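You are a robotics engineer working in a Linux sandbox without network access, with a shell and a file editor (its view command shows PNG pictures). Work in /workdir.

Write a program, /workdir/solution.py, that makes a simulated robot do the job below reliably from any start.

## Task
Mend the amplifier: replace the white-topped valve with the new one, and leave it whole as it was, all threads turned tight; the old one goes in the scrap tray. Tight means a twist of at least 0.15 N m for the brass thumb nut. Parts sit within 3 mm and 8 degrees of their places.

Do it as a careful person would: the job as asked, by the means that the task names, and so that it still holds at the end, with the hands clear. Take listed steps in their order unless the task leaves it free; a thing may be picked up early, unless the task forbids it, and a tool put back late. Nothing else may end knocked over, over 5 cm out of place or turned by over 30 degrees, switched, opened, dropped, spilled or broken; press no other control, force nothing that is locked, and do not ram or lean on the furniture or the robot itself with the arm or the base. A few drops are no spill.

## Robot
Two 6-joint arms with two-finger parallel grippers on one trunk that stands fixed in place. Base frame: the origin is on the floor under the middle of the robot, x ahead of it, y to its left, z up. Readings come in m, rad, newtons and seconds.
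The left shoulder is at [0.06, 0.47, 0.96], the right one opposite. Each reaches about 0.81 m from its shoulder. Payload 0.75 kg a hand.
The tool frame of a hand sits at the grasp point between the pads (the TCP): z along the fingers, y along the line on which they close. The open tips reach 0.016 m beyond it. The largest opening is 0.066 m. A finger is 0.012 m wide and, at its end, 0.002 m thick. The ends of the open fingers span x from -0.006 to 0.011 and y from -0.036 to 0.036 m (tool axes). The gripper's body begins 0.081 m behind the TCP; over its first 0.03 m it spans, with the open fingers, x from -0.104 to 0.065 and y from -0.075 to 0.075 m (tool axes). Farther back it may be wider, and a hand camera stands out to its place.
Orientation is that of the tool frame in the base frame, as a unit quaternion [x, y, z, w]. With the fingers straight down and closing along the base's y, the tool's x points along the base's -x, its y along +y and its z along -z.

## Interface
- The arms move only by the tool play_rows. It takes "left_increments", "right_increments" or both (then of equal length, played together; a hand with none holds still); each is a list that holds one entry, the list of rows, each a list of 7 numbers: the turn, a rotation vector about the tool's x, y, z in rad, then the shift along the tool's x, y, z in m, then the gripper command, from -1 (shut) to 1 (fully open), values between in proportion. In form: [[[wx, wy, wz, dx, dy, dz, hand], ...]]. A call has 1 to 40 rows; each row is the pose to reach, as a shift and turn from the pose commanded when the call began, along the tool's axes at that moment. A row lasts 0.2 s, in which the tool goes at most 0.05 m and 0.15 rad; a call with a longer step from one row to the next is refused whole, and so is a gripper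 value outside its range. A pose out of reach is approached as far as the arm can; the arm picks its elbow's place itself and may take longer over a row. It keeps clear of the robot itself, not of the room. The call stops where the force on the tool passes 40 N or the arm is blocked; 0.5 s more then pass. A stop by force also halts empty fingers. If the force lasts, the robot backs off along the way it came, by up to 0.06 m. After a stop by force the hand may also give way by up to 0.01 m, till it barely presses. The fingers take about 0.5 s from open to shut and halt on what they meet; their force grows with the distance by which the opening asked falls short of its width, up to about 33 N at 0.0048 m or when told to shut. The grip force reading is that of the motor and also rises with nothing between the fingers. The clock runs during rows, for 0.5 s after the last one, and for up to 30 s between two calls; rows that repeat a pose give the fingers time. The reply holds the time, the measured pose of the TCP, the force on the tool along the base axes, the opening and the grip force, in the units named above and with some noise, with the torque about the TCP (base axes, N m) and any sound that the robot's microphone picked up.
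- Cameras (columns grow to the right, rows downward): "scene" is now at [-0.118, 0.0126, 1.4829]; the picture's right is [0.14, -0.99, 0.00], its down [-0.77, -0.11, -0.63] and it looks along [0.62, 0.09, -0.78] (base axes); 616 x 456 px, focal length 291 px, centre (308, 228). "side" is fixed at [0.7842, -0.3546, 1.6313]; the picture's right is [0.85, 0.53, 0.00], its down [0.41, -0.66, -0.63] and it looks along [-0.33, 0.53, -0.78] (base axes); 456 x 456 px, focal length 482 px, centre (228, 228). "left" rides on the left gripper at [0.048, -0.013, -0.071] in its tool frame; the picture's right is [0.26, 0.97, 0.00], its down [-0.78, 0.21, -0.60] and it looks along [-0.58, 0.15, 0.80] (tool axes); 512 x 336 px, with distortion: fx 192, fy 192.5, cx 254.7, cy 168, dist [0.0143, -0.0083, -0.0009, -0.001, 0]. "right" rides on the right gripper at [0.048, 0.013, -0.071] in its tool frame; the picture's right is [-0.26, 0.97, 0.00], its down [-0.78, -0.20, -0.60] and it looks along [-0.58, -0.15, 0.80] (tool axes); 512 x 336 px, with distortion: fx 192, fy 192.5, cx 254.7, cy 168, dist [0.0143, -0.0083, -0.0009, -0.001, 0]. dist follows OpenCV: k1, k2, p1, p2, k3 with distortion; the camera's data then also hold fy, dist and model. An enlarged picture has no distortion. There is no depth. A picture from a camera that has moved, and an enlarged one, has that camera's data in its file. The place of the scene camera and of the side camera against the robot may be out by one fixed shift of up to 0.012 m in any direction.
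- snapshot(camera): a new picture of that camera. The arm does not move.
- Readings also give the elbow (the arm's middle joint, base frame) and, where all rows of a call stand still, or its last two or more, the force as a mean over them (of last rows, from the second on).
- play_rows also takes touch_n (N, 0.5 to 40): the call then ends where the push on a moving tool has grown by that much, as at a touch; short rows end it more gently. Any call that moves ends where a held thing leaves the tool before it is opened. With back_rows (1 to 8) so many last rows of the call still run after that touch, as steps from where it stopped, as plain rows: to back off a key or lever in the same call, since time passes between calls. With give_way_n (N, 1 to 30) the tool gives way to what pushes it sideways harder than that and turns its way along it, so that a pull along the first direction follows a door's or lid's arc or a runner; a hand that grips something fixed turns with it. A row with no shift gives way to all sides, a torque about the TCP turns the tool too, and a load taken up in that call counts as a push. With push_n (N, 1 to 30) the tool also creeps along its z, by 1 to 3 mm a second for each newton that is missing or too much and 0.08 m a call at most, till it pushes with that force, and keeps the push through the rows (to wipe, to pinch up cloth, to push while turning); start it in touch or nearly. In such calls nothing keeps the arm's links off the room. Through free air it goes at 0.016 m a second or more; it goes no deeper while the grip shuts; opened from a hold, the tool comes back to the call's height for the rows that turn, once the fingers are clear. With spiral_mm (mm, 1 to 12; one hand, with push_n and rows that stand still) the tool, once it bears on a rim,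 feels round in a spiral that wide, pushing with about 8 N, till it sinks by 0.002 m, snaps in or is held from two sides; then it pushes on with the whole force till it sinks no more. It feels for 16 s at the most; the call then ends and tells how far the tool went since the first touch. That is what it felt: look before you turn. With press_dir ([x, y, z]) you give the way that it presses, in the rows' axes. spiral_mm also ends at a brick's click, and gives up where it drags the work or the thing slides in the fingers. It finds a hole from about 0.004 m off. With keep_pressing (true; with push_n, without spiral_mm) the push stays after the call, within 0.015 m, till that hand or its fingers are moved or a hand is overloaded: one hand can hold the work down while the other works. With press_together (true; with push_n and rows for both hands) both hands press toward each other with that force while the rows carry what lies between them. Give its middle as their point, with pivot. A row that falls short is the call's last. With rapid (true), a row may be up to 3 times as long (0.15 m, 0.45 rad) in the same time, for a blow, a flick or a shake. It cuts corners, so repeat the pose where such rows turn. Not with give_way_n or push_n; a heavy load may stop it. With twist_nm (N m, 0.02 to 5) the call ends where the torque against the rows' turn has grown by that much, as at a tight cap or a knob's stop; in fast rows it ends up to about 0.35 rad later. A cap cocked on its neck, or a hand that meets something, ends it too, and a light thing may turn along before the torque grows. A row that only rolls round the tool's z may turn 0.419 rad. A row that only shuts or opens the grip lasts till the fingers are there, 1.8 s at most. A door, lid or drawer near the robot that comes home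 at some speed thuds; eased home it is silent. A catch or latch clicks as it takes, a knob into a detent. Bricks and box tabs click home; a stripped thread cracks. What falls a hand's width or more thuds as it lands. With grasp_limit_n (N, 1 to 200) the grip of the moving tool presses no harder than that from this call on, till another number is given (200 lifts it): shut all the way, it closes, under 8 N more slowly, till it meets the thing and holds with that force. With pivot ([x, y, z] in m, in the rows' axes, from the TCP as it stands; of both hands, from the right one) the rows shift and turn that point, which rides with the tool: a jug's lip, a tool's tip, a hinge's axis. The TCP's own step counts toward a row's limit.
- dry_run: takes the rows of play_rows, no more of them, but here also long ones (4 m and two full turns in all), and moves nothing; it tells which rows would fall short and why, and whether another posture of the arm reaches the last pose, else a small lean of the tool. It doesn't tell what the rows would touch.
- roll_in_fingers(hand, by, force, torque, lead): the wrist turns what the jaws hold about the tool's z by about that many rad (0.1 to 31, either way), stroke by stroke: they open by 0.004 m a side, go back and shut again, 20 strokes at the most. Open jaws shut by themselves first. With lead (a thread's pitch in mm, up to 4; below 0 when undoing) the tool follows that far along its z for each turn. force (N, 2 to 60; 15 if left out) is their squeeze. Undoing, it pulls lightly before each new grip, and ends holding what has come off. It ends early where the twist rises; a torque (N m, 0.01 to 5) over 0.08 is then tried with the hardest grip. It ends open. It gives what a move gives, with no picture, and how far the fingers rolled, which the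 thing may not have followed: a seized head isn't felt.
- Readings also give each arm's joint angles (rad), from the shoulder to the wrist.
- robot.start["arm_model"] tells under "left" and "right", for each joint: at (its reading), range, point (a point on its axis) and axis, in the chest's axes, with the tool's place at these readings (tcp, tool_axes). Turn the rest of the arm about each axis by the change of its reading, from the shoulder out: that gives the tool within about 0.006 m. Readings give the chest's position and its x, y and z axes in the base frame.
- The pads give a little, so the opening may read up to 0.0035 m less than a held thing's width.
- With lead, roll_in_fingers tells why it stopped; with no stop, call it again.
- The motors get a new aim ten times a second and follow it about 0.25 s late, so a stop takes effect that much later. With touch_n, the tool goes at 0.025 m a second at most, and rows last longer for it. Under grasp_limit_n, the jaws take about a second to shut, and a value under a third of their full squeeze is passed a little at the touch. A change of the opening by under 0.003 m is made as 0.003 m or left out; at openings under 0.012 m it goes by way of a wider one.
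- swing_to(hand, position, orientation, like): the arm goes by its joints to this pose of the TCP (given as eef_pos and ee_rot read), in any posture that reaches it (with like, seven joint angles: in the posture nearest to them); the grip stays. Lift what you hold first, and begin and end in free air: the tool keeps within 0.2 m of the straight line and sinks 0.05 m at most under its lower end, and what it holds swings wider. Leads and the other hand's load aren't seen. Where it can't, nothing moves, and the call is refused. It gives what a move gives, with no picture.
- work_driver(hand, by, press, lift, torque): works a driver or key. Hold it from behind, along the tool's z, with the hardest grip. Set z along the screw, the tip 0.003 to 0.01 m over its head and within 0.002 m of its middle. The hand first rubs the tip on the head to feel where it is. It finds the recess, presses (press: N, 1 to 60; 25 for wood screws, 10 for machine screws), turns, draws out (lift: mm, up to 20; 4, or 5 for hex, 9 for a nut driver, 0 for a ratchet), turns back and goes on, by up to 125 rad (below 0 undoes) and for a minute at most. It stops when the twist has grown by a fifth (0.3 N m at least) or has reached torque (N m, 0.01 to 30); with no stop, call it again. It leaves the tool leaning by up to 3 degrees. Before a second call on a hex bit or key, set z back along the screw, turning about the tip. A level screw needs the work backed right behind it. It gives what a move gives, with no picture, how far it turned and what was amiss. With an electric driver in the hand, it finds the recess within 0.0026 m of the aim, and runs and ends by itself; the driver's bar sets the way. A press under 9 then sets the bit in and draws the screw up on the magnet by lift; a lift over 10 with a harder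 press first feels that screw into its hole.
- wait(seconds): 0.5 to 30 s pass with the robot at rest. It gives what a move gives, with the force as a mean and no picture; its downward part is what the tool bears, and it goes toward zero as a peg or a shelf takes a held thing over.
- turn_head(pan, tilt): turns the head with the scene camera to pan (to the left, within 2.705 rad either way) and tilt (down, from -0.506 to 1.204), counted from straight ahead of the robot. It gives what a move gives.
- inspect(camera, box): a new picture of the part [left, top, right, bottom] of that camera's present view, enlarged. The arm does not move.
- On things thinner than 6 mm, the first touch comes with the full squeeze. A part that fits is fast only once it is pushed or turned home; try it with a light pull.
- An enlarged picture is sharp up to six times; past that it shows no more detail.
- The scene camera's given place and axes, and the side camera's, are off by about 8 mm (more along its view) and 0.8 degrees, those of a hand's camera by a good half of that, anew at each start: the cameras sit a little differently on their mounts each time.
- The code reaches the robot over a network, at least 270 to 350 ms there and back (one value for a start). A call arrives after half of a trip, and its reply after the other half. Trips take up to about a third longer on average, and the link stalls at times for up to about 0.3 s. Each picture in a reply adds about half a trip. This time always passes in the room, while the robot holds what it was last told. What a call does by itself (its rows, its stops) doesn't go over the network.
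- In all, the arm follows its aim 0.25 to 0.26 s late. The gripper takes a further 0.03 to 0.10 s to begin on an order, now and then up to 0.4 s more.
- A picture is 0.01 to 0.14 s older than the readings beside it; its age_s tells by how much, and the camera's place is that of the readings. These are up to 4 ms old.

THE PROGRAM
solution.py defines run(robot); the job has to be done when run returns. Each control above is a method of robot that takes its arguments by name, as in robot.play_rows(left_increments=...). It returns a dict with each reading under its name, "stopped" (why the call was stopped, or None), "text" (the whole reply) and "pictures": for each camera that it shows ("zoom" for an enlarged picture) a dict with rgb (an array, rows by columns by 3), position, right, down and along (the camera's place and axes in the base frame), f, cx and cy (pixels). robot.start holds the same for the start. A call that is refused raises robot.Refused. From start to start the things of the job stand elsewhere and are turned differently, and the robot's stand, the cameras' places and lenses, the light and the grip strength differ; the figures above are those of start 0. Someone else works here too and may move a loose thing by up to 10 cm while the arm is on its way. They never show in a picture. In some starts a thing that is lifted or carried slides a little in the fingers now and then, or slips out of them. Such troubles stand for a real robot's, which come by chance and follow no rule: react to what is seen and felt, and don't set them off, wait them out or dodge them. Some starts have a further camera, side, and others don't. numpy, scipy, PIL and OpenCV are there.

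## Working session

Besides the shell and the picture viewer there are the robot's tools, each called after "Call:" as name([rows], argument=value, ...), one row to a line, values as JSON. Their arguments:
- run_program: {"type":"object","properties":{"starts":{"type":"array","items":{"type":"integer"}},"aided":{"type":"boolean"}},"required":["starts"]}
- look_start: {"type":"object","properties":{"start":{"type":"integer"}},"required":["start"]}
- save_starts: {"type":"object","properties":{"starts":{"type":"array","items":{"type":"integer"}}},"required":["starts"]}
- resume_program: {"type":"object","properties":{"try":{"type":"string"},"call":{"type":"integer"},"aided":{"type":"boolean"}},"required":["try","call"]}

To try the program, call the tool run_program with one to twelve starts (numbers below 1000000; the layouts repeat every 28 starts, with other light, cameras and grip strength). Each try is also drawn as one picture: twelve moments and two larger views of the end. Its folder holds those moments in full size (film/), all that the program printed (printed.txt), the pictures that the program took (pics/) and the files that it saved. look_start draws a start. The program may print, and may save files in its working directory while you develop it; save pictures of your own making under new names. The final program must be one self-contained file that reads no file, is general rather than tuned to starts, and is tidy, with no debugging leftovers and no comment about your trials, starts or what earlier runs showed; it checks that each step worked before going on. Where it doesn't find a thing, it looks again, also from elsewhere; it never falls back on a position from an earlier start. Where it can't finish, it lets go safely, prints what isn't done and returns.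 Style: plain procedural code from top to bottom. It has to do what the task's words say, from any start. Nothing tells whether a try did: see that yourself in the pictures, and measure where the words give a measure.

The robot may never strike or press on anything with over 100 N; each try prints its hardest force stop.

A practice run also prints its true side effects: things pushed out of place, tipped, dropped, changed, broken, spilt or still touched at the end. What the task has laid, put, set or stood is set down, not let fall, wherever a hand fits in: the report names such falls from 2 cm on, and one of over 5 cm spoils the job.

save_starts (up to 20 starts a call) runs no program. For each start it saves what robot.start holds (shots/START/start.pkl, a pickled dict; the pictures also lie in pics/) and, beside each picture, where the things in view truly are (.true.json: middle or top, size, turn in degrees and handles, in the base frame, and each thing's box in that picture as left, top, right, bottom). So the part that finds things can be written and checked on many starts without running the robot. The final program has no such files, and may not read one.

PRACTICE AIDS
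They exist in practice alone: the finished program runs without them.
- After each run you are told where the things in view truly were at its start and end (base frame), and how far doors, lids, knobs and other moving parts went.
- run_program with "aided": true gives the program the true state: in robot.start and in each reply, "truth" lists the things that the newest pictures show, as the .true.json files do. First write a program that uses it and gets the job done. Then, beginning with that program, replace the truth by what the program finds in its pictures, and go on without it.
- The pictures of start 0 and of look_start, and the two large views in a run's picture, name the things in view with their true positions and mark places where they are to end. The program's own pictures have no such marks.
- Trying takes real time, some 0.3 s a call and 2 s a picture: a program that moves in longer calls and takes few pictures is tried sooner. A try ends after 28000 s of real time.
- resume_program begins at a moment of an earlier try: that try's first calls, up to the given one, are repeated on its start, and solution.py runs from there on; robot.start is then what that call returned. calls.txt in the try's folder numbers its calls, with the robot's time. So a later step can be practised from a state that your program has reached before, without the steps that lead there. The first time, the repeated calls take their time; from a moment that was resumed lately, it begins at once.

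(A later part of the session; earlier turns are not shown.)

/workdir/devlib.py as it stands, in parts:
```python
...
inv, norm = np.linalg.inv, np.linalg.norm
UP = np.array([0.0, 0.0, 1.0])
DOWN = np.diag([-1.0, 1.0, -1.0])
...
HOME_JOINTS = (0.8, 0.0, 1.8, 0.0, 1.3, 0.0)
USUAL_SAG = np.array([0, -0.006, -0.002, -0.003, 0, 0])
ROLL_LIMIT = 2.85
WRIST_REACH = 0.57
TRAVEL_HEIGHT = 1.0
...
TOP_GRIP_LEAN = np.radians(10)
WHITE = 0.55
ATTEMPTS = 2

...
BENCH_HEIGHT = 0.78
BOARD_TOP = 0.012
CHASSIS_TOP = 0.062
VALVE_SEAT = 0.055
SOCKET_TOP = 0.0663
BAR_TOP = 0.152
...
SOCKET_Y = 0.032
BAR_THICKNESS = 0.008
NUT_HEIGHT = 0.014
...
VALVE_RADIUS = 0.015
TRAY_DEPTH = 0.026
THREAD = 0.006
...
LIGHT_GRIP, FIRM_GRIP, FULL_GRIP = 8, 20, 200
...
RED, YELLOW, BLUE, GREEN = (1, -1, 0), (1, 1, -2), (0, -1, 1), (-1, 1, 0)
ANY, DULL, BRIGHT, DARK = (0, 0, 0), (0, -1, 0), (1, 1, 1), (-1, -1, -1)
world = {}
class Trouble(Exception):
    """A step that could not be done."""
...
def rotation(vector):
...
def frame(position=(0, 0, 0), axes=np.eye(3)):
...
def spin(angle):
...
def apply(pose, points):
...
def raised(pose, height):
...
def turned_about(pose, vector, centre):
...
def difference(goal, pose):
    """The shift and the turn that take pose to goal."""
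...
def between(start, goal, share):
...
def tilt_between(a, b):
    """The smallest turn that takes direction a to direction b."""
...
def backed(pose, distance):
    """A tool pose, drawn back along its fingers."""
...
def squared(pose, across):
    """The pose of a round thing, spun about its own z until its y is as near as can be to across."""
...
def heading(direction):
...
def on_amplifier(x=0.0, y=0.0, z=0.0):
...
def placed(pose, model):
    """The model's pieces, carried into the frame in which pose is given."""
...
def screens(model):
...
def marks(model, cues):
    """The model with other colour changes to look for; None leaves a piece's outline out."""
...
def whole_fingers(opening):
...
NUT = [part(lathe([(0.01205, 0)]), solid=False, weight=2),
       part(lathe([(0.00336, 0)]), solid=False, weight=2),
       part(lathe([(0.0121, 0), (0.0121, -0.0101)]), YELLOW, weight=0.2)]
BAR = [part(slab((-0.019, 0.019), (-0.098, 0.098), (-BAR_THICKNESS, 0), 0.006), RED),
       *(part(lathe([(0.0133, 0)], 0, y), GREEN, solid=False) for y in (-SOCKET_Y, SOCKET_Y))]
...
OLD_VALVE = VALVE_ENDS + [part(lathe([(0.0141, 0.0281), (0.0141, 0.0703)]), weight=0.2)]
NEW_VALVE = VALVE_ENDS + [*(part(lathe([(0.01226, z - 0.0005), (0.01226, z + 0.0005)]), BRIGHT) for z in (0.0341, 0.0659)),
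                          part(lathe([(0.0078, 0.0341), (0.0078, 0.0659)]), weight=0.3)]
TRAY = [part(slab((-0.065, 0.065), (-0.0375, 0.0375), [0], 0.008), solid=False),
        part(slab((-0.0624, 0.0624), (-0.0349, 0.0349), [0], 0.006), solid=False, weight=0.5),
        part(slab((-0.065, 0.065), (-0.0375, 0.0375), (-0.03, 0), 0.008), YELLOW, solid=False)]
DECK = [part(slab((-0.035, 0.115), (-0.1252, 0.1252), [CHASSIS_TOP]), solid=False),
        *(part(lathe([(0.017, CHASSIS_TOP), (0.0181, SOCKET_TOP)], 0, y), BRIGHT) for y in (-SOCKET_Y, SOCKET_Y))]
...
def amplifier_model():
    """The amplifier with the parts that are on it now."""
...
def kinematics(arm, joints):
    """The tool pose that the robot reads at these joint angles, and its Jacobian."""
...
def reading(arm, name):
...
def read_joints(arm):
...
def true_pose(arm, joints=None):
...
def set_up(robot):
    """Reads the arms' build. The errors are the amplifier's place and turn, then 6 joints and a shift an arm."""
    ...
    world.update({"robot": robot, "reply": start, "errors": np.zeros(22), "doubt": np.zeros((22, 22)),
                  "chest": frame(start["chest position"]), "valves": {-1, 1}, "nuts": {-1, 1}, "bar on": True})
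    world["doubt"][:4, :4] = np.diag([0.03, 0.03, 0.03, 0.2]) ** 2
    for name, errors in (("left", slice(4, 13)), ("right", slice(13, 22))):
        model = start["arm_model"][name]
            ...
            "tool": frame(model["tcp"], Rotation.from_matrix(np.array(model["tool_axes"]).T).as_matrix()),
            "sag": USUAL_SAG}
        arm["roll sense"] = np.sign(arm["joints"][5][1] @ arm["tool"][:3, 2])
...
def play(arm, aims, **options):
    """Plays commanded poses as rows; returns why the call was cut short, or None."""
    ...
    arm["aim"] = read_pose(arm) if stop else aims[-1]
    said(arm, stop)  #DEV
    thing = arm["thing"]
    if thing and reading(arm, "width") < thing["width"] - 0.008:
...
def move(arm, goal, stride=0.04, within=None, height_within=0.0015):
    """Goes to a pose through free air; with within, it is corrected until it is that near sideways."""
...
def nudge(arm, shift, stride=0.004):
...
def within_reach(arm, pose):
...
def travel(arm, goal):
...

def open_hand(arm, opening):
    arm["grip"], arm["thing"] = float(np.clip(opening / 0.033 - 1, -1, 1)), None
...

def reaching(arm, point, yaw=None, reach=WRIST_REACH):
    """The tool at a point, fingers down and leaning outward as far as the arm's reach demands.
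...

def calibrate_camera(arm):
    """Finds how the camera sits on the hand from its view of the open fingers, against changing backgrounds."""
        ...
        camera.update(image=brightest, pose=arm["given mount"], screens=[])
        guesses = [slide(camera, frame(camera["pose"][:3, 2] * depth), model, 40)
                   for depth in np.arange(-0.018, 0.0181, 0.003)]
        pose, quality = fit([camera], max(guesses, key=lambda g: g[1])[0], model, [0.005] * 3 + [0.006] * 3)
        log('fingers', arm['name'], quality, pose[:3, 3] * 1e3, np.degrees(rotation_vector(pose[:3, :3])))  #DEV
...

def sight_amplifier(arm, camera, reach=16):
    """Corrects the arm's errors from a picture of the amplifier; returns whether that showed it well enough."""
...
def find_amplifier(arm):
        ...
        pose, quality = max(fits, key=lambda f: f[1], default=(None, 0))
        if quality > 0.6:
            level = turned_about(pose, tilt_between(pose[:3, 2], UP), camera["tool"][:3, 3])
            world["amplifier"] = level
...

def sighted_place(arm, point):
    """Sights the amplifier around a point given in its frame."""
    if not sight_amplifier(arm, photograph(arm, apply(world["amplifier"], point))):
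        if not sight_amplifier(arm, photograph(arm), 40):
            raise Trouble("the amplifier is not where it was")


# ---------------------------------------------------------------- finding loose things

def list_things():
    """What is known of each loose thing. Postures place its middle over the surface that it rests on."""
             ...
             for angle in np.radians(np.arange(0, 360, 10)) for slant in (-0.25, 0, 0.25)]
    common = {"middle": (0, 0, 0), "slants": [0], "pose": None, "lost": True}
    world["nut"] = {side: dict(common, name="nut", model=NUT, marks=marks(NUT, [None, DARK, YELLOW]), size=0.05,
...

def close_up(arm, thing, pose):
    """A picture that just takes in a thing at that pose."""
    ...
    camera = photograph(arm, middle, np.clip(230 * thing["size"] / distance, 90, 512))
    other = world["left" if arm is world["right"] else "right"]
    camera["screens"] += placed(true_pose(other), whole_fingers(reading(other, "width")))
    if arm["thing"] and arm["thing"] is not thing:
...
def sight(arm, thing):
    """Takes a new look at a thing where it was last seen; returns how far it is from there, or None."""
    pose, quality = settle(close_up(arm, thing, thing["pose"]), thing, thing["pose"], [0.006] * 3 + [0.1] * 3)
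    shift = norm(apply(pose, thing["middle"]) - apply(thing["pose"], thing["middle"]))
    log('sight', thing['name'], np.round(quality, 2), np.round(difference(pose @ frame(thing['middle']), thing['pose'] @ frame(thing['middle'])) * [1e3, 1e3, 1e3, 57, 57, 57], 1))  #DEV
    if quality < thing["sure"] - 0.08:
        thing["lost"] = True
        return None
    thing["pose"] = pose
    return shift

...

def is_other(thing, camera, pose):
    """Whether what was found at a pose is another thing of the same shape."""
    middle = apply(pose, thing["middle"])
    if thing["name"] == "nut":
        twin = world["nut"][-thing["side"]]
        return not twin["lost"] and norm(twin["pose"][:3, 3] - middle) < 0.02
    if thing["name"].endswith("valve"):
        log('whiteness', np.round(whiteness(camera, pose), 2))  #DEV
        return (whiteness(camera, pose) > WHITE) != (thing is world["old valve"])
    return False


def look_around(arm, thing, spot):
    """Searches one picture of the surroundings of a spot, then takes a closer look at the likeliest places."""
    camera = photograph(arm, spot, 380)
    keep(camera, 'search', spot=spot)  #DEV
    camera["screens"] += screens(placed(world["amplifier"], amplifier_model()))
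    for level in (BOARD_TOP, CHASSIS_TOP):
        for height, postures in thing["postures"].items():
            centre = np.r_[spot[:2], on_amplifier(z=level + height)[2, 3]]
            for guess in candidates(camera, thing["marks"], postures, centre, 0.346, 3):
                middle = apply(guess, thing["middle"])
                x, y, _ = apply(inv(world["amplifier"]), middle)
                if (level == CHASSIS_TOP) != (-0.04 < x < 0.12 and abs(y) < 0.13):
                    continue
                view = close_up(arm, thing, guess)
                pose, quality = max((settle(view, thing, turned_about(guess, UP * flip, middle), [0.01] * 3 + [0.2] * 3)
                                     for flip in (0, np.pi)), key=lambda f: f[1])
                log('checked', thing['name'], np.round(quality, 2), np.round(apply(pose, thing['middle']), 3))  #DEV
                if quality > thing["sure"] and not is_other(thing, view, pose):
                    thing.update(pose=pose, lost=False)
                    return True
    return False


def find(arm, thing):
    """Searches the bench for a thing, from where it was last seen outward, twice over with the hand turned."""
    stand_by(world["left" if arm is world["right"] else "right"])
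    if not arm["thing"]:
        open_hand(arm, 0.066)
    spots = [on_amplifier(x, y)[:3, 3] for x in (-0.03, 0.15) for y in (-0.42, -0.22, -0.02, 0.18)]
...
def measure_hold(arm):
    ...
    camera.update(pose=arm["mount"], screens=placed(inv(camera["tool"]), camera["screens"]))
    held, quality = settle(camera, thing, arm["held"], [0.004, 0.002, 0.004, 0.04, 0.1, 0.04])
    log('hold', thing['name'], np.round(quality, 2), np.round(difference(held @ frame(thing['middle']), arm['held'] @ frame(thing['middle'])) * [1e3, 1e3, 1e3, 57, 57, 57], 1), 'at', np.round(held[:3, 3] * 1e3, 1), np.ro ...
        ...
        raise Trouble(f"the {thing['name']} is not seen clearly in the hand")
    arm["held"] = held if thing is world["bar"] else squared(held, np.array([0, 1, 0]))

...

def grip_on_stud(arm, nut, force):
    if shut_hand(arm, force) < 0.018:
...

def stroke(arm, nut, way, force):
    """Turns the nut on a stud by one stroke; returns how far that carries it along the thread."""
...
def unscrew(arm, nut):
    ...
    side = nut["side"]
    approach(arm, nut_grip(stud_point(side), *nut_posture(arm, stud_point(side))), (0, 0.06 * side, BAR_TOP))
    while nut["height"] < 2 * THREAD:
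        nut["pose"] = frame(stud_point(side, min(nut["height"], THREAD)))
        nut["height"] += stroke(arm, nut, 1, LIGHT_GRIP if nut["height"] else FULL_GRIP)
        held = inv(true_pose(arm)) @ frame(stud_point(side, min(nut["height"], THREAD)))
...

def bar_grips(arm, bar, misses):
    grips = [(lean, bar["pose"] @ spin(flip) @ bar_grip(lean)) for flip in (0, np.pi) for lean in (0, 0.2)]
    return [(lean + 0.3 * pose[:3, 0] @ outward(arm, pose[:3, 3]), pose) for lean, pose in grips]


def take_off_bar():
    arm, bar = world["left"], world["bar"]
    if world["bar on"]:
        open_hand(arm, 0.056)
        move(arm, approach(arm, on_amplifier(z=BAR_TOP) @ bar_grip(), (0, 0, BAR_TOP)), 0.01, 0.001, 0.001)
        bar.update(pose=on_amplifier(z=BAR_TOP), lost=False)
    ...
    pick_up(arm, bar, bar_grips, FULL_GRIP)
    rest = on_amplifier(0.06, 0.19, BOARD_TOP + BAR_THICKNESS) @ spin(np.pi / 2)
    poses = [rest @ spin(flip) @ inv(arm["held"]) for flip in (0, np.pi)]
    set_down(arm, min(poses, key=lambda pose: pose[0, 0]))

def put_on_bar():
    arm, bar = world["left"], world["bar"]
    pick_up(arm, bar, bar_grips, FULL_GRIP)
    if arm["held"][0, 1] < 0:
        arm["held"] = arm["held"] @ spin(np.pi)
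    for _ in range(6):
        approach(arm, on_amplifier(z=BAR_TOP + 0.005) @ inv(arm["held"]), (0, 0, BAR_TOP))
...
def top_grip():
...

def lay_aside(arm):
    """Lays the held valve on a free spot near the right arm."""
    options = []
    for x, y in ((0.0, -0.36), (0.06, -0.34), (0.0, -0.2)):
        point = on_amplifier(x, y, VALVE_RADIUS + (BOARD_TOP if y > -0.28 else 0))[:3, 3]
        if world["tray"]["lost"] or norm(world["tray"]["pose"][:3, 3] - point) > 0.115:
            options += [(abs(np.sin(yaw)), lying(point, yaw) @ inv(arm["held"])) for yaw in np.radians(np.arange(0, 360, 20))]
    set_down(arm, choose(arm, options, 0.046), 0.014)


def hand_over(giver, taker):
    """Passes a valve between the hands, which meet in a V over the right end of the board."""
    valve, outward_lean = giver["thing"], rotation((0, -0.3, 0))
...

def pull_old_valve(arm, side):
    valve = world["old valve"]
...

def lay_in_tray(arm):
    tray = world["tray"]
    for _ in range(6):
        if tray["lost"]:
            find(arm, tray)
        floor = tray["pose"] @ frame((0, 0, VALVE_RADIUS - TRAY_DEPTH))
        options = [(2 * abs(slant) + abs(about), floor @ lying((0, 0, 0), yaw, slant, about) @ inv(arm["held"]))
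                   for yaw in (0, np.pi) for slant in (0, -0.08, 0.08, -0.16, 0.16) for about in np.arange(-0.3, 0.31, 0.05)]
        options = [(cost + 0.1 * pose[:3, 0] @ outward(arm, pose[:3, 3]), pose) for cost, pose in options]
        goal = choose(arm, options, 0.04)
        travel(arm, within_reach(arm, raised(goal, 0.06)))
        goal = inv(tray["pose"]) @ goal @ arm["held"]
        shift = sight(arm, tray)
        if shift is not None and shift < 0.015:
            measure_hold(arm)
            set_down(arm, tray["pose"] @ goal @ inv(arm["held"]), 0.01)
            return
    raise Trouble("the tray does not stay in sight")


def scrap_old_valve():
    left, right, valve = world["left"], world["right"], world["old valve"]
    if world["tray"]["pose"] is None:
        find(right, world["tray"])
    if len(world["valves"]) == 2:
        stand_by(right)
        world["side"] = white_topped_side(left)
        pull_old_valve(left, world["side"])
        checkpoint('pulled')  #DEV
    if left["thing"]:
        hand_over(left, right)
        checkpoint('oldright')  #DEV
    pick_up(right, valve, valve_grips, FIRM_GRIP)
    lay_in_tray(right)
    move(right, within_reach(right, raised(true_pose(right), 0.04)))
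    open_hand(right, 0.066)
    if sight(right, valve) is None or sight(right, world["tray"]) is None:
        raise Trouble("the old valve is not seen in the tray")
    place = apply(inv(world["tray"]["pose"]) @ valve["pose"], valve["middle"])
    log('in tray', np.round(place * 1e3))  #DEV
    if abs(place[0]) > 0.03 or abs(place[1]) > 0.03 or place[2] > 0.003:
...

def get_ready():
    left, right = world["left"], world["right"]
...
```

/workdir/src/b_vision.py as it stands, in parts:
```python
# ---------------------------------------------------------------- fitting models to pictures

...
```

```bash
cd /workdir && python3 - <<'EOF'
from ed import *
sub(A,'USUAL_SAG = ','STIFFNESS = np.array([100, 220, 220, 30, 40, 10])\nUSUAL_SAG = ')
sub(C,'"nuts": {-1, 1}, "bar on": True})\n    world["doubt"][:4, :4] = np.diag([0.03, 0.03, 0.03, 0.2]) ** 2\n','"nuts": {-1, 1}, "bar on": True,\n                  "amplifier": None, "heard": ""})\n')
sub(C,'''    said(arm, stop)  #DEV
''','''    world["heard"] += str(reply.get("heard", ""))
    said(arm, stop)  #DEV
''')
sub(C,'''def open_hand(''','''def press(arm, force):
    """Presses straight down for a moment, by leading each joint as far as its stiffness needs for that force."""
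    joints = read_joints(arm)
    lead = -force * kinematics(arm, joints)[1][2] / STIFFNESS
    play(arm, [kinematics(arm, joints + arm["sag"] + share * lead)[0] for share in (0.3, 0.65, 1, 1)])
    log('pressed', force, reading(arm, 'force'), world['heard'])  #DEV
    play(arm, [between(arm["aim"], relaxed_aim(arm), share) for share in (0.35, 0.7, 1)])


def open_hand(''')
span(C,'def reaching(','# ------','''def reaching(arm, point, yaw, distance=0.0):
    """The tool that far short of a point, fingers down and leaning outward as far as the arm's reach demands.

    At yaw 0 the camera is on the robot's side.
    """
    point = np.asarray(point, float)
    for lean in np.radians(np.arange(61)):
        axes = rotation(np.cross(outward(arm, point), UP) * lean) @ rotation(UP * yaw) @ DOWN
        if norm(point - (0.2 + distance) * axes[:, 2] - arm["shoulder"]) <= WRIST_REACH:
            break
    return backed(frame(point, axes), distance)


''')
sub(C,'''def calibrate_camera(arm):''','''def look_at(arm, point, distance, turn=0.0):
    """Points the hand just short of a point, which its camera then sees between the fingers."""
    yaw, aside = heading(outward(arm, point)) + turn, frame((0.22 * distance, 0, 0))
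    options = [(abs(extra), reaching(arm, point, yaw + extra, distance) @ aside) for extra in np.arange(-1.5, 1.6, 0.5)]
    travel(arm, choose(arm, options, 0.066))


def calibrate_camera(arm):''')
sub(C,'frame(camera["pose"][:3, 2] * depth), model, 40)','frame(camera["pose"][:3, 2] * depth), model, 0.01)')
sub(C,'fit([camera], max(guesses, key=lambda g: g[1])[0], model, [0.005] * 3 + [0.006] * 3)','fit(camera, max(guesses, key=lambda g: g[1])[0], model, (0.005, 0.006))')
span(C,'def sight_amplifier',None,'''def sight_amplifier(arm, camera, reach=0.01):
    """Corrects the arm's errors from a picture of the amplifier; returns whether that showed it well enough."""
    model, middle = amplifier_model(), apply(inv(world["amplifier"]), camera["tool"][:3, 3])
    if arm["thing"]:
        camera["screens"] += screens(placed(camera["tool"] @ arm["held"], arm["thing"]["model"]))
    keep(camera, 'amp', state=(set(world['valves']), set(world['nuts']), world['bar on']))  #DEV
    guesses = (world["amplifier"], slide(camera, world["amplifier"], model, reach)[0])
    pose, quality = max((fit(camera, guess, model, (0.01, 0.06), middle) for guess in guesses), key=lambda f: f[1])
    show([camera], pose, model, quality)  #DEV
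    log('amp', np.round(quality, 2))  #DEV
    if quality > 0.72:
        correct_errors(arm, camera, pose)
    return quality > 0.72


def spot_amplifier(camera, point):
    """Searches a picture for the red bar and the chassis around a point; returns the amplifier's pose or None."""
    postures, fits = [spin(angle) for angle in np.radians(np.arange(-60, 61, 4))], [(None, 0.72)]
    for model, height in ((BAR, BAR_TOP), (placed(frame(-CHASSIS_TOP * UP), DECK), CHASSIS_TOP)):
        for guess in candidates(camera, model, postures, np.r_[point[:2], BENCH_HEIGHT + height], 0.6, 2, 0.002):
            thing = {"model": amplifier_model(), "middle": (0, 0, height), "slants": [0], "turns": [0]}
            fits.append(settle(camera, thing, raised(guess, -height), (0.02, 0.08)))
            log('spot amp', np.round(fits[-1][1], 2))  #DEV
            if fits[-1][1] > 0.85:
                return fits[-1][0]
    return max(fits, key=lambda f: f[1])[0]


def find_amplifier(arm):
    """Looks for the amplifier from one place after another, beginning where it was last seen."""
    points = [(x, y, BENCH_HEIGHT + 0.1) for x, y in ((0.42, 0.12), (0.5, 0.16), (0.34, 0.05), (0.45, 0.28), (0.42, -0.04))]
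    if world["amplifier"] is not None:
        points.insert(0, on_amplifier(0.02, 0, 0.1)[:3, 3])
    for point in points:
        yaw = heading(outward(arm, point)) / 2
        travel(arm, within_reach(arm, reaching(arm, point, yaw, 0.24) @ frame((0.04, 0, 0))))
        camera = photograph(arm)
        keep(camera, 'findamp')  #DEV
        pose = spot_amplifier(camera, point)
        if pose is None:
            continue
        if world["amplifier"] is None or not arm["new here"]:
            world["amplifier"] = turned_about(pose, tilt_between(pose[:3, 2], UP), camera["tool"][:3, 3])
            world["doubt"][:4], world["doubt"][:, :4] = 0, 0
            world["doubt"][:4, :4] = np.diag([0.03, 0.03, 0.03, 0.2]) ** 2
        correct_errors(arm, camera, pose)
        arm["new here"] = False
        return
    raise Trouble("the amplifier was not found")
''')
sub(C,'"sag": USUAL_SAG}','"sag": USUAL_SAG, "new here": True}')

span(D,'def sighted_place','# -----','''def sighted_place(arm, point):
    """Sights the amplifier around a point given in its frame."""
    for width, reach in ((380, 0.01), (512, 0.03)):
        if sight_amplifier(arm, photograph(arm, apply(world["amplifier"], point), width), reach):
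            return
    find_amplifier(arm)
    raise Trouble("the amplifier was not where it had been")


''')
span(D,'    common = {','def close_up','''    common = {"middle": (0, 0, 0), "slants": [0], "turns": [-0.1, 0, 0.1], "pose": None, "lost": True}
    world["nut"] = {side: dict(common, name="nut", model=NUT, marks=marks(NUT, [None, DARK, YELLOW]), size=0.055,
                               postures={NUT_HEIGHT: [np.eye(4)]}, width=0.023, turns=[0], side=side, height=0.0)
                    for side in (-1, 1)}
    world["bar"] = dict(common, name="bar", model=BAR, marks=BAR, size=0.24, postures={BAR_THICKNESS: turns},
                        width=0.0365)
    world["tray"] = dict(common, name="tray", model=TRAY, marks=marks(TRAY, [None, None, YELLOW]), size=0.2,
                         postures={0.026: turns}, slants=[-0.15, 0, 0.15])
    for name, model, cues in (("old valve", OLD_VALVE, [DULL, BRIGHT, None, DULL]),
                              ("new valve", NEW_VALVE, [DULL, DULL, None, BRIGHT, BRIGHT, BLUE])):
        world[name] = dict(common, name=name, model=model, marks=marks(model, cues), size=0.16, width=0.028,
                           postures={0.011: lying, 0.05: [frame((0, 0, -0.05))]}, middle=(0, 0, 0.05),
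                           slants=np.arange(-3, 4) * 0.15, turns=[-0.2, 0, 0.2])


def other_arm(arm):
    return world["left" if arm is world["right"] else "right"]


def middle_of(thing):
    return apply(thing["pose"], thing["middle"])


''')
sub(D,'''    other = world["left" if arm is world["right"] else "right"]
    camera["screens"] += placed(true_pose(other), whole_fingers(reading(other, "width")))''','''    camera["screens"] += placed(true_pose(other_arm(arm)), whole_fingers(reading(other_arm(arm), "width")))''')
sub(D,'thing["pose"], [0.006] * 3 + [0.1] * 3)','thing["pose"], (0.006, 0.1))')
sub(D,'- apply(thing["pose"], thing["middle"]))\n    log','- middle_of(thing))\n    log')
sub(D,'''    if quality < thing["sure"] - 0.08:
        thing["lost"] = True
        return None
    thing["pose"] = pose
    return shift''','''    thing["lost"] = quality < CONVINCING
    if thing["lost"]:
        return None
    thing["pose"] = pose
    return shift''')
sub(A,'WHITE = 0.55\n','CONVINCING = 0.66\nWHITE = 0.55\n')
span(D,'def is_other','# -----','''def is_other(thing, camera, pose):
    """Whether what was found at a pose is another thing of the same shape."""
    middle = apply(pose, thing["middle"])
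    if thing["name"] == "nut":
        twin = world["nut"][-thing["side"]]
        return not twin["lost"] and norm(middle_of(twin) - middle) < 0.02
    if thing["name"].endswith("valve"):
        log('whiteness', np.round(whiteness(camera, pose), 2))  #DEV
        seated = any(norm(seat(side, 0.05)[:3, 3] - middle) < 0.035 for side in world["valves"])
        return seated or (whiteness(camera, pose) > WHITE) != (thing is world["old valve"])
    return False


def likely_poses(arm, thing, spot):
    """Searches one picture of the surroundings of a spot, and checks the best places in enlarged pictures."""
    camera, found = photograph(arm, spot, 400), []
    keep(camera, 'search', spot=spot)  #DEV
    camera["screens"] += screens(placed(world["amplifier"], amplifier_model()))
    for level in (BOARD_TOP, CHASSIS_TOP):
        for height, postures in thing["postures"].items():
            centre = np.r_[spot[:2], on_amplifier(z=level + height)[2, 3]]
            for guess in candidates(camera, thing["marks"], postures, centre, 0.346, 3):
                middle = apply(guess, thing["middle"])
                x, y, _ = apply(inv(world["amplifier"]), middle)
                if (level == CHASSIS_TOP) != (-0.04 < x < 0.12 and abs(y) < 0.13):
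                    continue
                view = close_up(arm, thing, guess)
                pose, quality = max((settle(view, thing, turned_about(guess, UP * flip, middle), (0.01, 0.2))
                                     for flip in (0, np.pi)), key=lambda f: f[1])
                log('checked', thing['name'], np.round(quality, 2), np.round(apply(pose, thing['middle']), 3))  #DEV
                if quality > 0.55 and not is_other(thing, view, pose):
                    if quality > 0.8:
                        return [pose]
                    found.append((quality, pose))
    return [pose for _, pose in sorted(found, key=lambda f: -f[0])]


def find(arm, thing):
    """Searches the bench for a thing, from where it was last seen outward, twice over with the hand turned."""
    stand_by(other_arm(arm))
    if not arm["thing"]:
        open_hand(arm, 0.066)
    last = on_amplifier(0.05, -0.22) if thing["pose"] is None else thing["pose"]
    first = np.r_[apply(last, thing["middle"])[:2], BENCH_HEIGHT]
    spots = [on_amplifier(x, y)[:3, 3] for x in (-0.06, 0.14) for y in (-0.42, -0.22, -0.02, 0.18)]
    spots = [spot for spot in spots if norm((spot - arm["shoulder"])[:2]) < 0.78]
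    for turn in (0.0, np.sign(arm["shoulder"][1])):
        for spot in [first] + sorted(spots, key=lambda spot: norm(spot - first)):
            look_at(arm, spot, 0.26, turn)
            for pose in likely_poses(arm, thing, spot):
                flip = thing is world["bar"] and pose[:3, 1] @ last[:3, 1] < 0
                thing["pose"] = pose @ spin(np.pi * flip)
                look_at(arm, middle_of(thing), 0.15, turn)
                if sight(arm, thing) is not None:
                    return
    raise Trouble(f"the {thing['name']} was not found")


''')
sub(D,'arm["held"], [0.004, 0.002, 0.004, 0.04, 0.1, 0.04])','arm["held"], (0.004, 0.06))')
sub(D,'''    arm["held"] = held if thing is world["bar"] else squared(held, np.array([0, 1, 0]))''','''    if quality > 0.6:
        arm["held"] = held if thing is world["bar"] else squared(held, np.array([0, 1, 0]))''')

# nuts
span(E,'def grip_on_stud','def stroke','''def go_to_nut(arm, nut):
    """Brings the open hand over a nut that is on its stud."""
    side, height = nut["side"], min(nut["height"], THREAD)
    open_hand(arm, 0.05)
    approach(arm, nut_grip(stud_point(side), *nut_posture(arm, stud_point(side))), (0, 0.06 * side, BAR_TOP))
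    nut["pose"] = frame(stud_point(side, height))
    if sight(arm, nut) is None:
        world["nuts"].discard(side)
        raise Trouble("a nut is no longer on its stud")


def grip_on_stud(arm, force):
    if shut_hand(arm, force) < 0.018:
        raise Trouble("the fingers missed a nut")


''')
sub(E,'grip_on_stud(arm, nut, ','grip_on_stud(arm, ')
sub(E,'''    approach(arm, nut_grip(stud_point(side), *nut_posture(arm, stud_point(side))), (0, 0.06 * side, BAR_TOP))
    while nut["height"] < 2 * THREAD:
        nut["pose"] = frame(stud_point(side, min(nut["height"], THREAD)))
''','''    go_to_nut(arm, nut)
    while nut["height"] < 2 * THREAD:
''')
sub(E,'''    else:
        approach(arm, nut_grip(stud_point(side), *nut_posture(arm, stud_point(side))), (0, 0.06 * side, BAR_TOP))
''','''    else:
        go_to_nut(arm, nut)
''')
span(E,'def bar_grips','def take_off_bar','''def bar_grips(arm, bar, misses):
    return [(lean + flip, bar["pose"] @ spin(flip) @ bar_grip(lean)) for flip in (0, np.pi) for lean in (0, 0.2)]


def park_bar(arm):
    rest = on_amplifier(0.06, 0.19, BOARD_TOP + BAR_THICKNESS) @ spin(np.pi / 2)
    set_down(arm, min((rest @ spin(flip) @ inv(arm["held"]) for flip in (0, np.pi)), key=lambda pose: pose[0, 0]))


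''')
span(E,'    rest = on_amplifier(0.06, 0.19, BOARD_TOP + BAR_THICKNESS) @ spin(np.pi / 2)\n    poses','def put_on_bar','''    park_bar(arm)


''')
sub(E,'''    if arm["held"][0, 1] < 0:
        arm["held"] = arm["held"] @ spin(np.pi)
''','')

# valves
span(F,'def lay_aside','def hand_over','''def lay_aside(arm):
    """Lays the held valve on a free spot on the arm's own side."""
    options = []
    for x, y in ((0.0, -0.36), (0.06, -0.34), (0.0, -0.2), (-0.11, 0.1)):
        point = on_amplifier(x, y, VALVE_RADIUS + BOARD_TOP * (y > -0.28 and x > -0.08))[:3, 3]
        if world["tray"]["lost"] or norm(middle_of(world["tray"]) - point) > 0.115:
            options += [(abs(np.sin(yaw)) + 8 * rise, lying(point + 0.04 * rise * UP, yaw, -rise) @ inv(arm["held"]))
                        for yaw in np.radians(np.arange(0, 360, 20)) for rise in (0, 0.6)]
    set_down(arm, choose(arm, options, 0.046), 0.014)


''')
span(F,'def pull_old_valve','def lay_in_tray','''def grip_in_socket(arm, valve, side, height=0.0):
    """Takes hold of a valve that stands in a socket."""
    open_hand(arm, 0.046)
    approach(arm, seat(side, 0.025) @ top_grip(), (0, side * SOCKET_Y, SOCKET_TOP))
    move(arm, seat(side, 0.02) @ top_grip(), 0.01, 0.002)
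    sighted_place(arm, (0, side * SOCKET_Y, SOCKET_TOP))
    move(arm, seat(side, height) @ top_grip(), 0.01, 0.001)
    valve.update(pose=seat(side, height), lost=False)
    if not take_hold(arm, valve, FULL_GRIP):
        raise Trouble(f"the {valve['name']} was not gripped")


def pull_old_valve(arm, side):
    """Pulls harder and harder until the valve is heard or felt to leave its socket."""
    valve, world["heard"] = world["old valve"], ""
    grip_in_socket(arm, valve, side)
    arm["thing"] = None
    for pull in (0.022, 0.032, 0.045, 0.06):
        risen = nudge(arm, pull * UP)
        log('pull', pull, np.round(risen, 4), reading(arm, 'force'), world['heard'])  #DEV
        if "pop" in world["heard"] or risen > 0.012:
            break
    if "pop" not in world["heard"] and (sight(arm, valve) or 0) < 0.008:
        raise Trouble("the old valve does not leave its socket")
    world["valves"].discard(side)
    arm["thing"] = valve
    nudge(arm, max(0.025 - risen, 0.004) * UP)
    measure_hold(arm)


''')
span(F,'def lay_in_tray',None,'''def lay_in_tray(arm):
    tray = world["tray"]
    for _ in range(6):
        if tray["lost"]:
            find(arm, tray)
        floor = tray["pose"] @ frame((0, 0, VALVE_RADIUS - TRAY_DEPTH))
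        options = [(2 * abs(slant) + abs(about), floor @ lying((0, 0, 0), yaw, slant, about) @ inv(arm["held"]))
                   for yaw in (0, np.pi) for slant in (0, -0.08, 0.08, -0.16, 0.16) for about in np.arange(-0.3, 0.31, 0.05)]
        options = [(cost + 0.1 * pose[:3, 0] @ outward(arm, pose[:3, 3]), pose) for cost, pose in options]
        goal = choose(arm, options, 0.04)
        travel(arm, within_reach(arm, raised(goal, 0.08) @ frame((0.03, 0, 0))))
        goal = inv(tray["pose"]) @ goal @ arm["held"]
        shift = sight(arm, tray)
        if shift is not None and shift < 0.015:
            measure_hold(arm)
            set_down(arm, tray["pose"] @ goal @ inv(arm["held"]), 0.01)
            return
    raise Trouble("the tray does not stay in sight")


def lies_in_tray(arm, valve):
    """Looks at a loose valve and at the tray, and tells whether the one lies in the other."""
    open_hand(arm, 0.066)
    for thing in (valve, world["tray"]):
        if thing["lost"] or sight(arm, thing) is None:
            find(arm, thing)
    place = apply(inv(world["tray"]["pose"]), middle_of(valve))
    log('in tray', np.round(place * 1e3))  #DEV
    return abs(place[0]) < 0.03 and abs(place[1]) < 0.03 and place[2] < 0.003


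def scrap_old_valve():
    left, right, valve = world["left"], world["right"], world["old valve"]
    if world["tray"]["pose"] is None:
        find(right, world["tray"])
    if len(world["valves"]) == 2:
        stand_by(right)
        world["side"] = white_topped_side(left)
        pull_old_valve(left, world["side"])
        checkpoint('pulled')  #DEV
    if left["thing"]:
        hand_over(left, right)
        checkpoint('oldright')  #DEV
    for _ in range(3):
        if not right["thing"] and lies_in_tray(right, valve):
            return
        pick_up(right, valve, valve_grips, FIRM_GRIP)
        lay_in_tray(right)
        move(right, within_reach(right, raised(true_pose(right), 0.05) @ frame((0.02, 0, 0))))
    raise Trouble("the old valve does not lie in the tray")


def valve_offset(arm, side):
    """Where the held valve's end is against its seat, from new looks at both."""
    sighted_place(arm, (0, side * SOCKET_Y, SOCKET_TOP))
    measure_hold(arm)
    log('valve at', np.round(difference(true_pose(arm) @ arm['held'], seat(side)) * [1e3, 1e3, 1e3, 57, 57, 57], 1), tr('valve')[1:])  #DEV
    return difference(true_pose(arm) @ arm["held"], seat(side))[:3]


def enter_socket(arm, side):
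    """Lowers the spigot onto the socket's hole; where it stops on the rim it is lifted and tried a little aside."""
    above = SOCKET_TOP - VALVE_SEAT + 0.004
    approach(arm, seat(side, above) @ inv(arm["held"]), (0, side * SOCKET_Y, SOCKET_TOP))
    for x, y in ((0, 0), (0, 0), (0, 1), (0, -1), (1, 0), (-1, 0), (1, 1), (-1, -1), (1, -1), (-1, 1)):
        move(arm, seat(side, above + 0.005) @ inv(arm["held"]), 0.005, 0.0015)
        valve_offset(arm, side)
        move(arm, frame((0.0012 * x, 0.0012 * y, 0)) @ seat(side, above) @ inv(arm["held"]), 0.005, 0.0005)
        advance(arm, -(above + 0.006) * UP, 0.002)
        height = valve_offset(arm, side)[2]
        if height < 0.009:
            return
        nudge(arm, (above + 0.003 - height) * UP)
    raise Trouble("the new valve does not go into its socket")


def press_home(arm, side):
    """Presses the valve down until it snaps in; if nothing is heard, a light pull has to leave it there."""
    shut_hand(arm, FULL_GRIP)
    for force in (12, 26, 34, 42, 50, 58):
        press(arm, force)
        if "snap" in world["heard"]:
            break
    else:
        shut_hand(arm, LIGHT_GRIP / 2)
        nudge(arm, 0.01 * UP)
    if valve_offset(arm, side)[2] > 0.0035:
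        raise Trouble("the new valve is not fast in its socket")


def fetch_new_valve(left, right, side):
    """Gets the new valve into the left hand: from the bench by way of the right hand, or where it stands in the socket."""
    valve = world["new valve"]
    if valve["pose"] is not None and not right["thing"] and norm(valve["pose"][:3, 3] - seat(side)[:3, 3]) < 0.01:
        valve["pose"], valve["lost"] = on_amplifier(0, side * SOCKET_Y), True
        grip_in_socket(left, valve, side, 0.002)
        return
    stand_by(left)
    for _ in range(3):
        pick_up(right, valve, valve_grips, FIRM_GRIP)
        checkpoint('newright')  #DEV
        if suits_handover(right["held"]):
            hand_over(right, left)
            checkpoint('newleft')  #DEV
            return
        lay_aside(right)
    raise Trouble("the new valve sits badly in the right hand")


def fit_new_valve():
    left, side, world["heard"] = world["left"], world["side"], ""
    if not left["thing"]:
        fetch_new_valve(left, world["right"], side)
    if norm(difference(true_pose(left) @ left["held"], seat(side))[:3]) > 0.008:
        enter_socket(left, side)
    press_home(left, side)
    world["valves"].add(side)
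    let_go(left, back=0.045)
''')
span(G,'def get_ready',None,'''def calibrate_cameras():
    for arm, point in ((world["right"], (0.3, -0.3, 1.1)), (world["left"], (0.36, 0.12, 1.11))):
        move(arm, reaching(arm, point, 0))
        calibrate_camera(arm)


def survey():
    """Lets each hand see the amplifier, which ties both arms to it."""
    left, right = world["left"], world["right"]
    stand_by(right)
    find_amplifier(left)
    stand_by(left)
    find_amplifier(right)
    look_at(right, on_amplifier(0.02, -0.1, 0.08)[:3, 3], 0.2, -0.6)
    sight_amplifier(right, photograph(right), 0.03)
    stand_by(right)


def check_the_whole():
    """A last look at both nuts."""
    for side in (1, -1):
        go_to_nut(world["left"], world["nut"][side])


def free_hands():
    """Opens each empty hand and draws it back from whatever it is near."""
    for arm in (world["left"], world["right"]):
        if not arm["thing"] and true_pose(arm)[2, 3] < TRAVEL_HEIGHT + 0.05:
            open_hand(arm, max(reading(arm, "width"), 0.046))
            move(arm, backed(true_pose(arm), 0.045), 0.015)


def empty_hand(arm):
    """Sets down what a hand still holds at its resting place."""
    if arm["thing"]:
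        {"nut": park_nut, "bar": park_bar}.get(arm["thing"]["name"], lay_aside)(arm)


def lower_and_let_go(arm):
    """Sets down what a hand still holds on whatever is straight below."""
    if arm["thing"]:
        advance(arm, (BENCH_HEIGHT - true_pose(arm)[2, 3]) * UP)
        let_go(arm)


def attempt(step, *arguments):
    """Runs a step; returns what went wrong, or None."""
    try:
        step(*arguments)
    except (Trouble, world["robot"].Refused) as trouble:
        log('TROUBLE', step.__name__, trouble)  #DEV
        return str(trouble)
    return None


def work(steps):
    """Takes the steps in order, each again after a mishap; returns the names of those that are not done."""
    for index, (name, *step) in enumerate(steps):
        for _ in range(ATTEMPTS):
            log('STEP', name)  #DEV
            trouble = attempt(*step)
            if trouble is None:
                checkpoint(name.replace(' ', '_'))  #DEV
                break
            print(f"{name}: {trouble}")
            attempt(free_hands)
        else:
            return [name for name, *_ in steps[index:]]
    return []


STEPS = [("calibrate the cameras", calibrate_cameras),
         ("find the amplifier", survey),
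         ("take off the left nut", take_off_nut, 1),
         ("take off the right nut", take_off_nut, -1),
         ("take off the bar", take_off_bar),
         ("scrap the old valve", scrap_old_valve),
         ("fit the new valve", fit_new_valve),
         ("put on the bar", put_on_bar),
         ("put on the right nut", put_on_nut, -1),
         ("put on the left nut", put_on_nut, 1),
         ("check the whole", check_the_whole)]


def run(robot):
    set_up(robot)
    list_things()
    not_done = work(STEPS)
    for arm in (world["left"], world["right"]):
        for step in (empty_hand, lower_and_let_go, stand_by):
            attempt(step, arm)
    print("Not done: " + ", ".join(not_done) if not_done else "The amplifier is mended.")
''')
sub(A,'ATTEMPTS = 2','ATTEMPTS = 3')
EOF
python3 build.py dev
```

```text
(no output)
```

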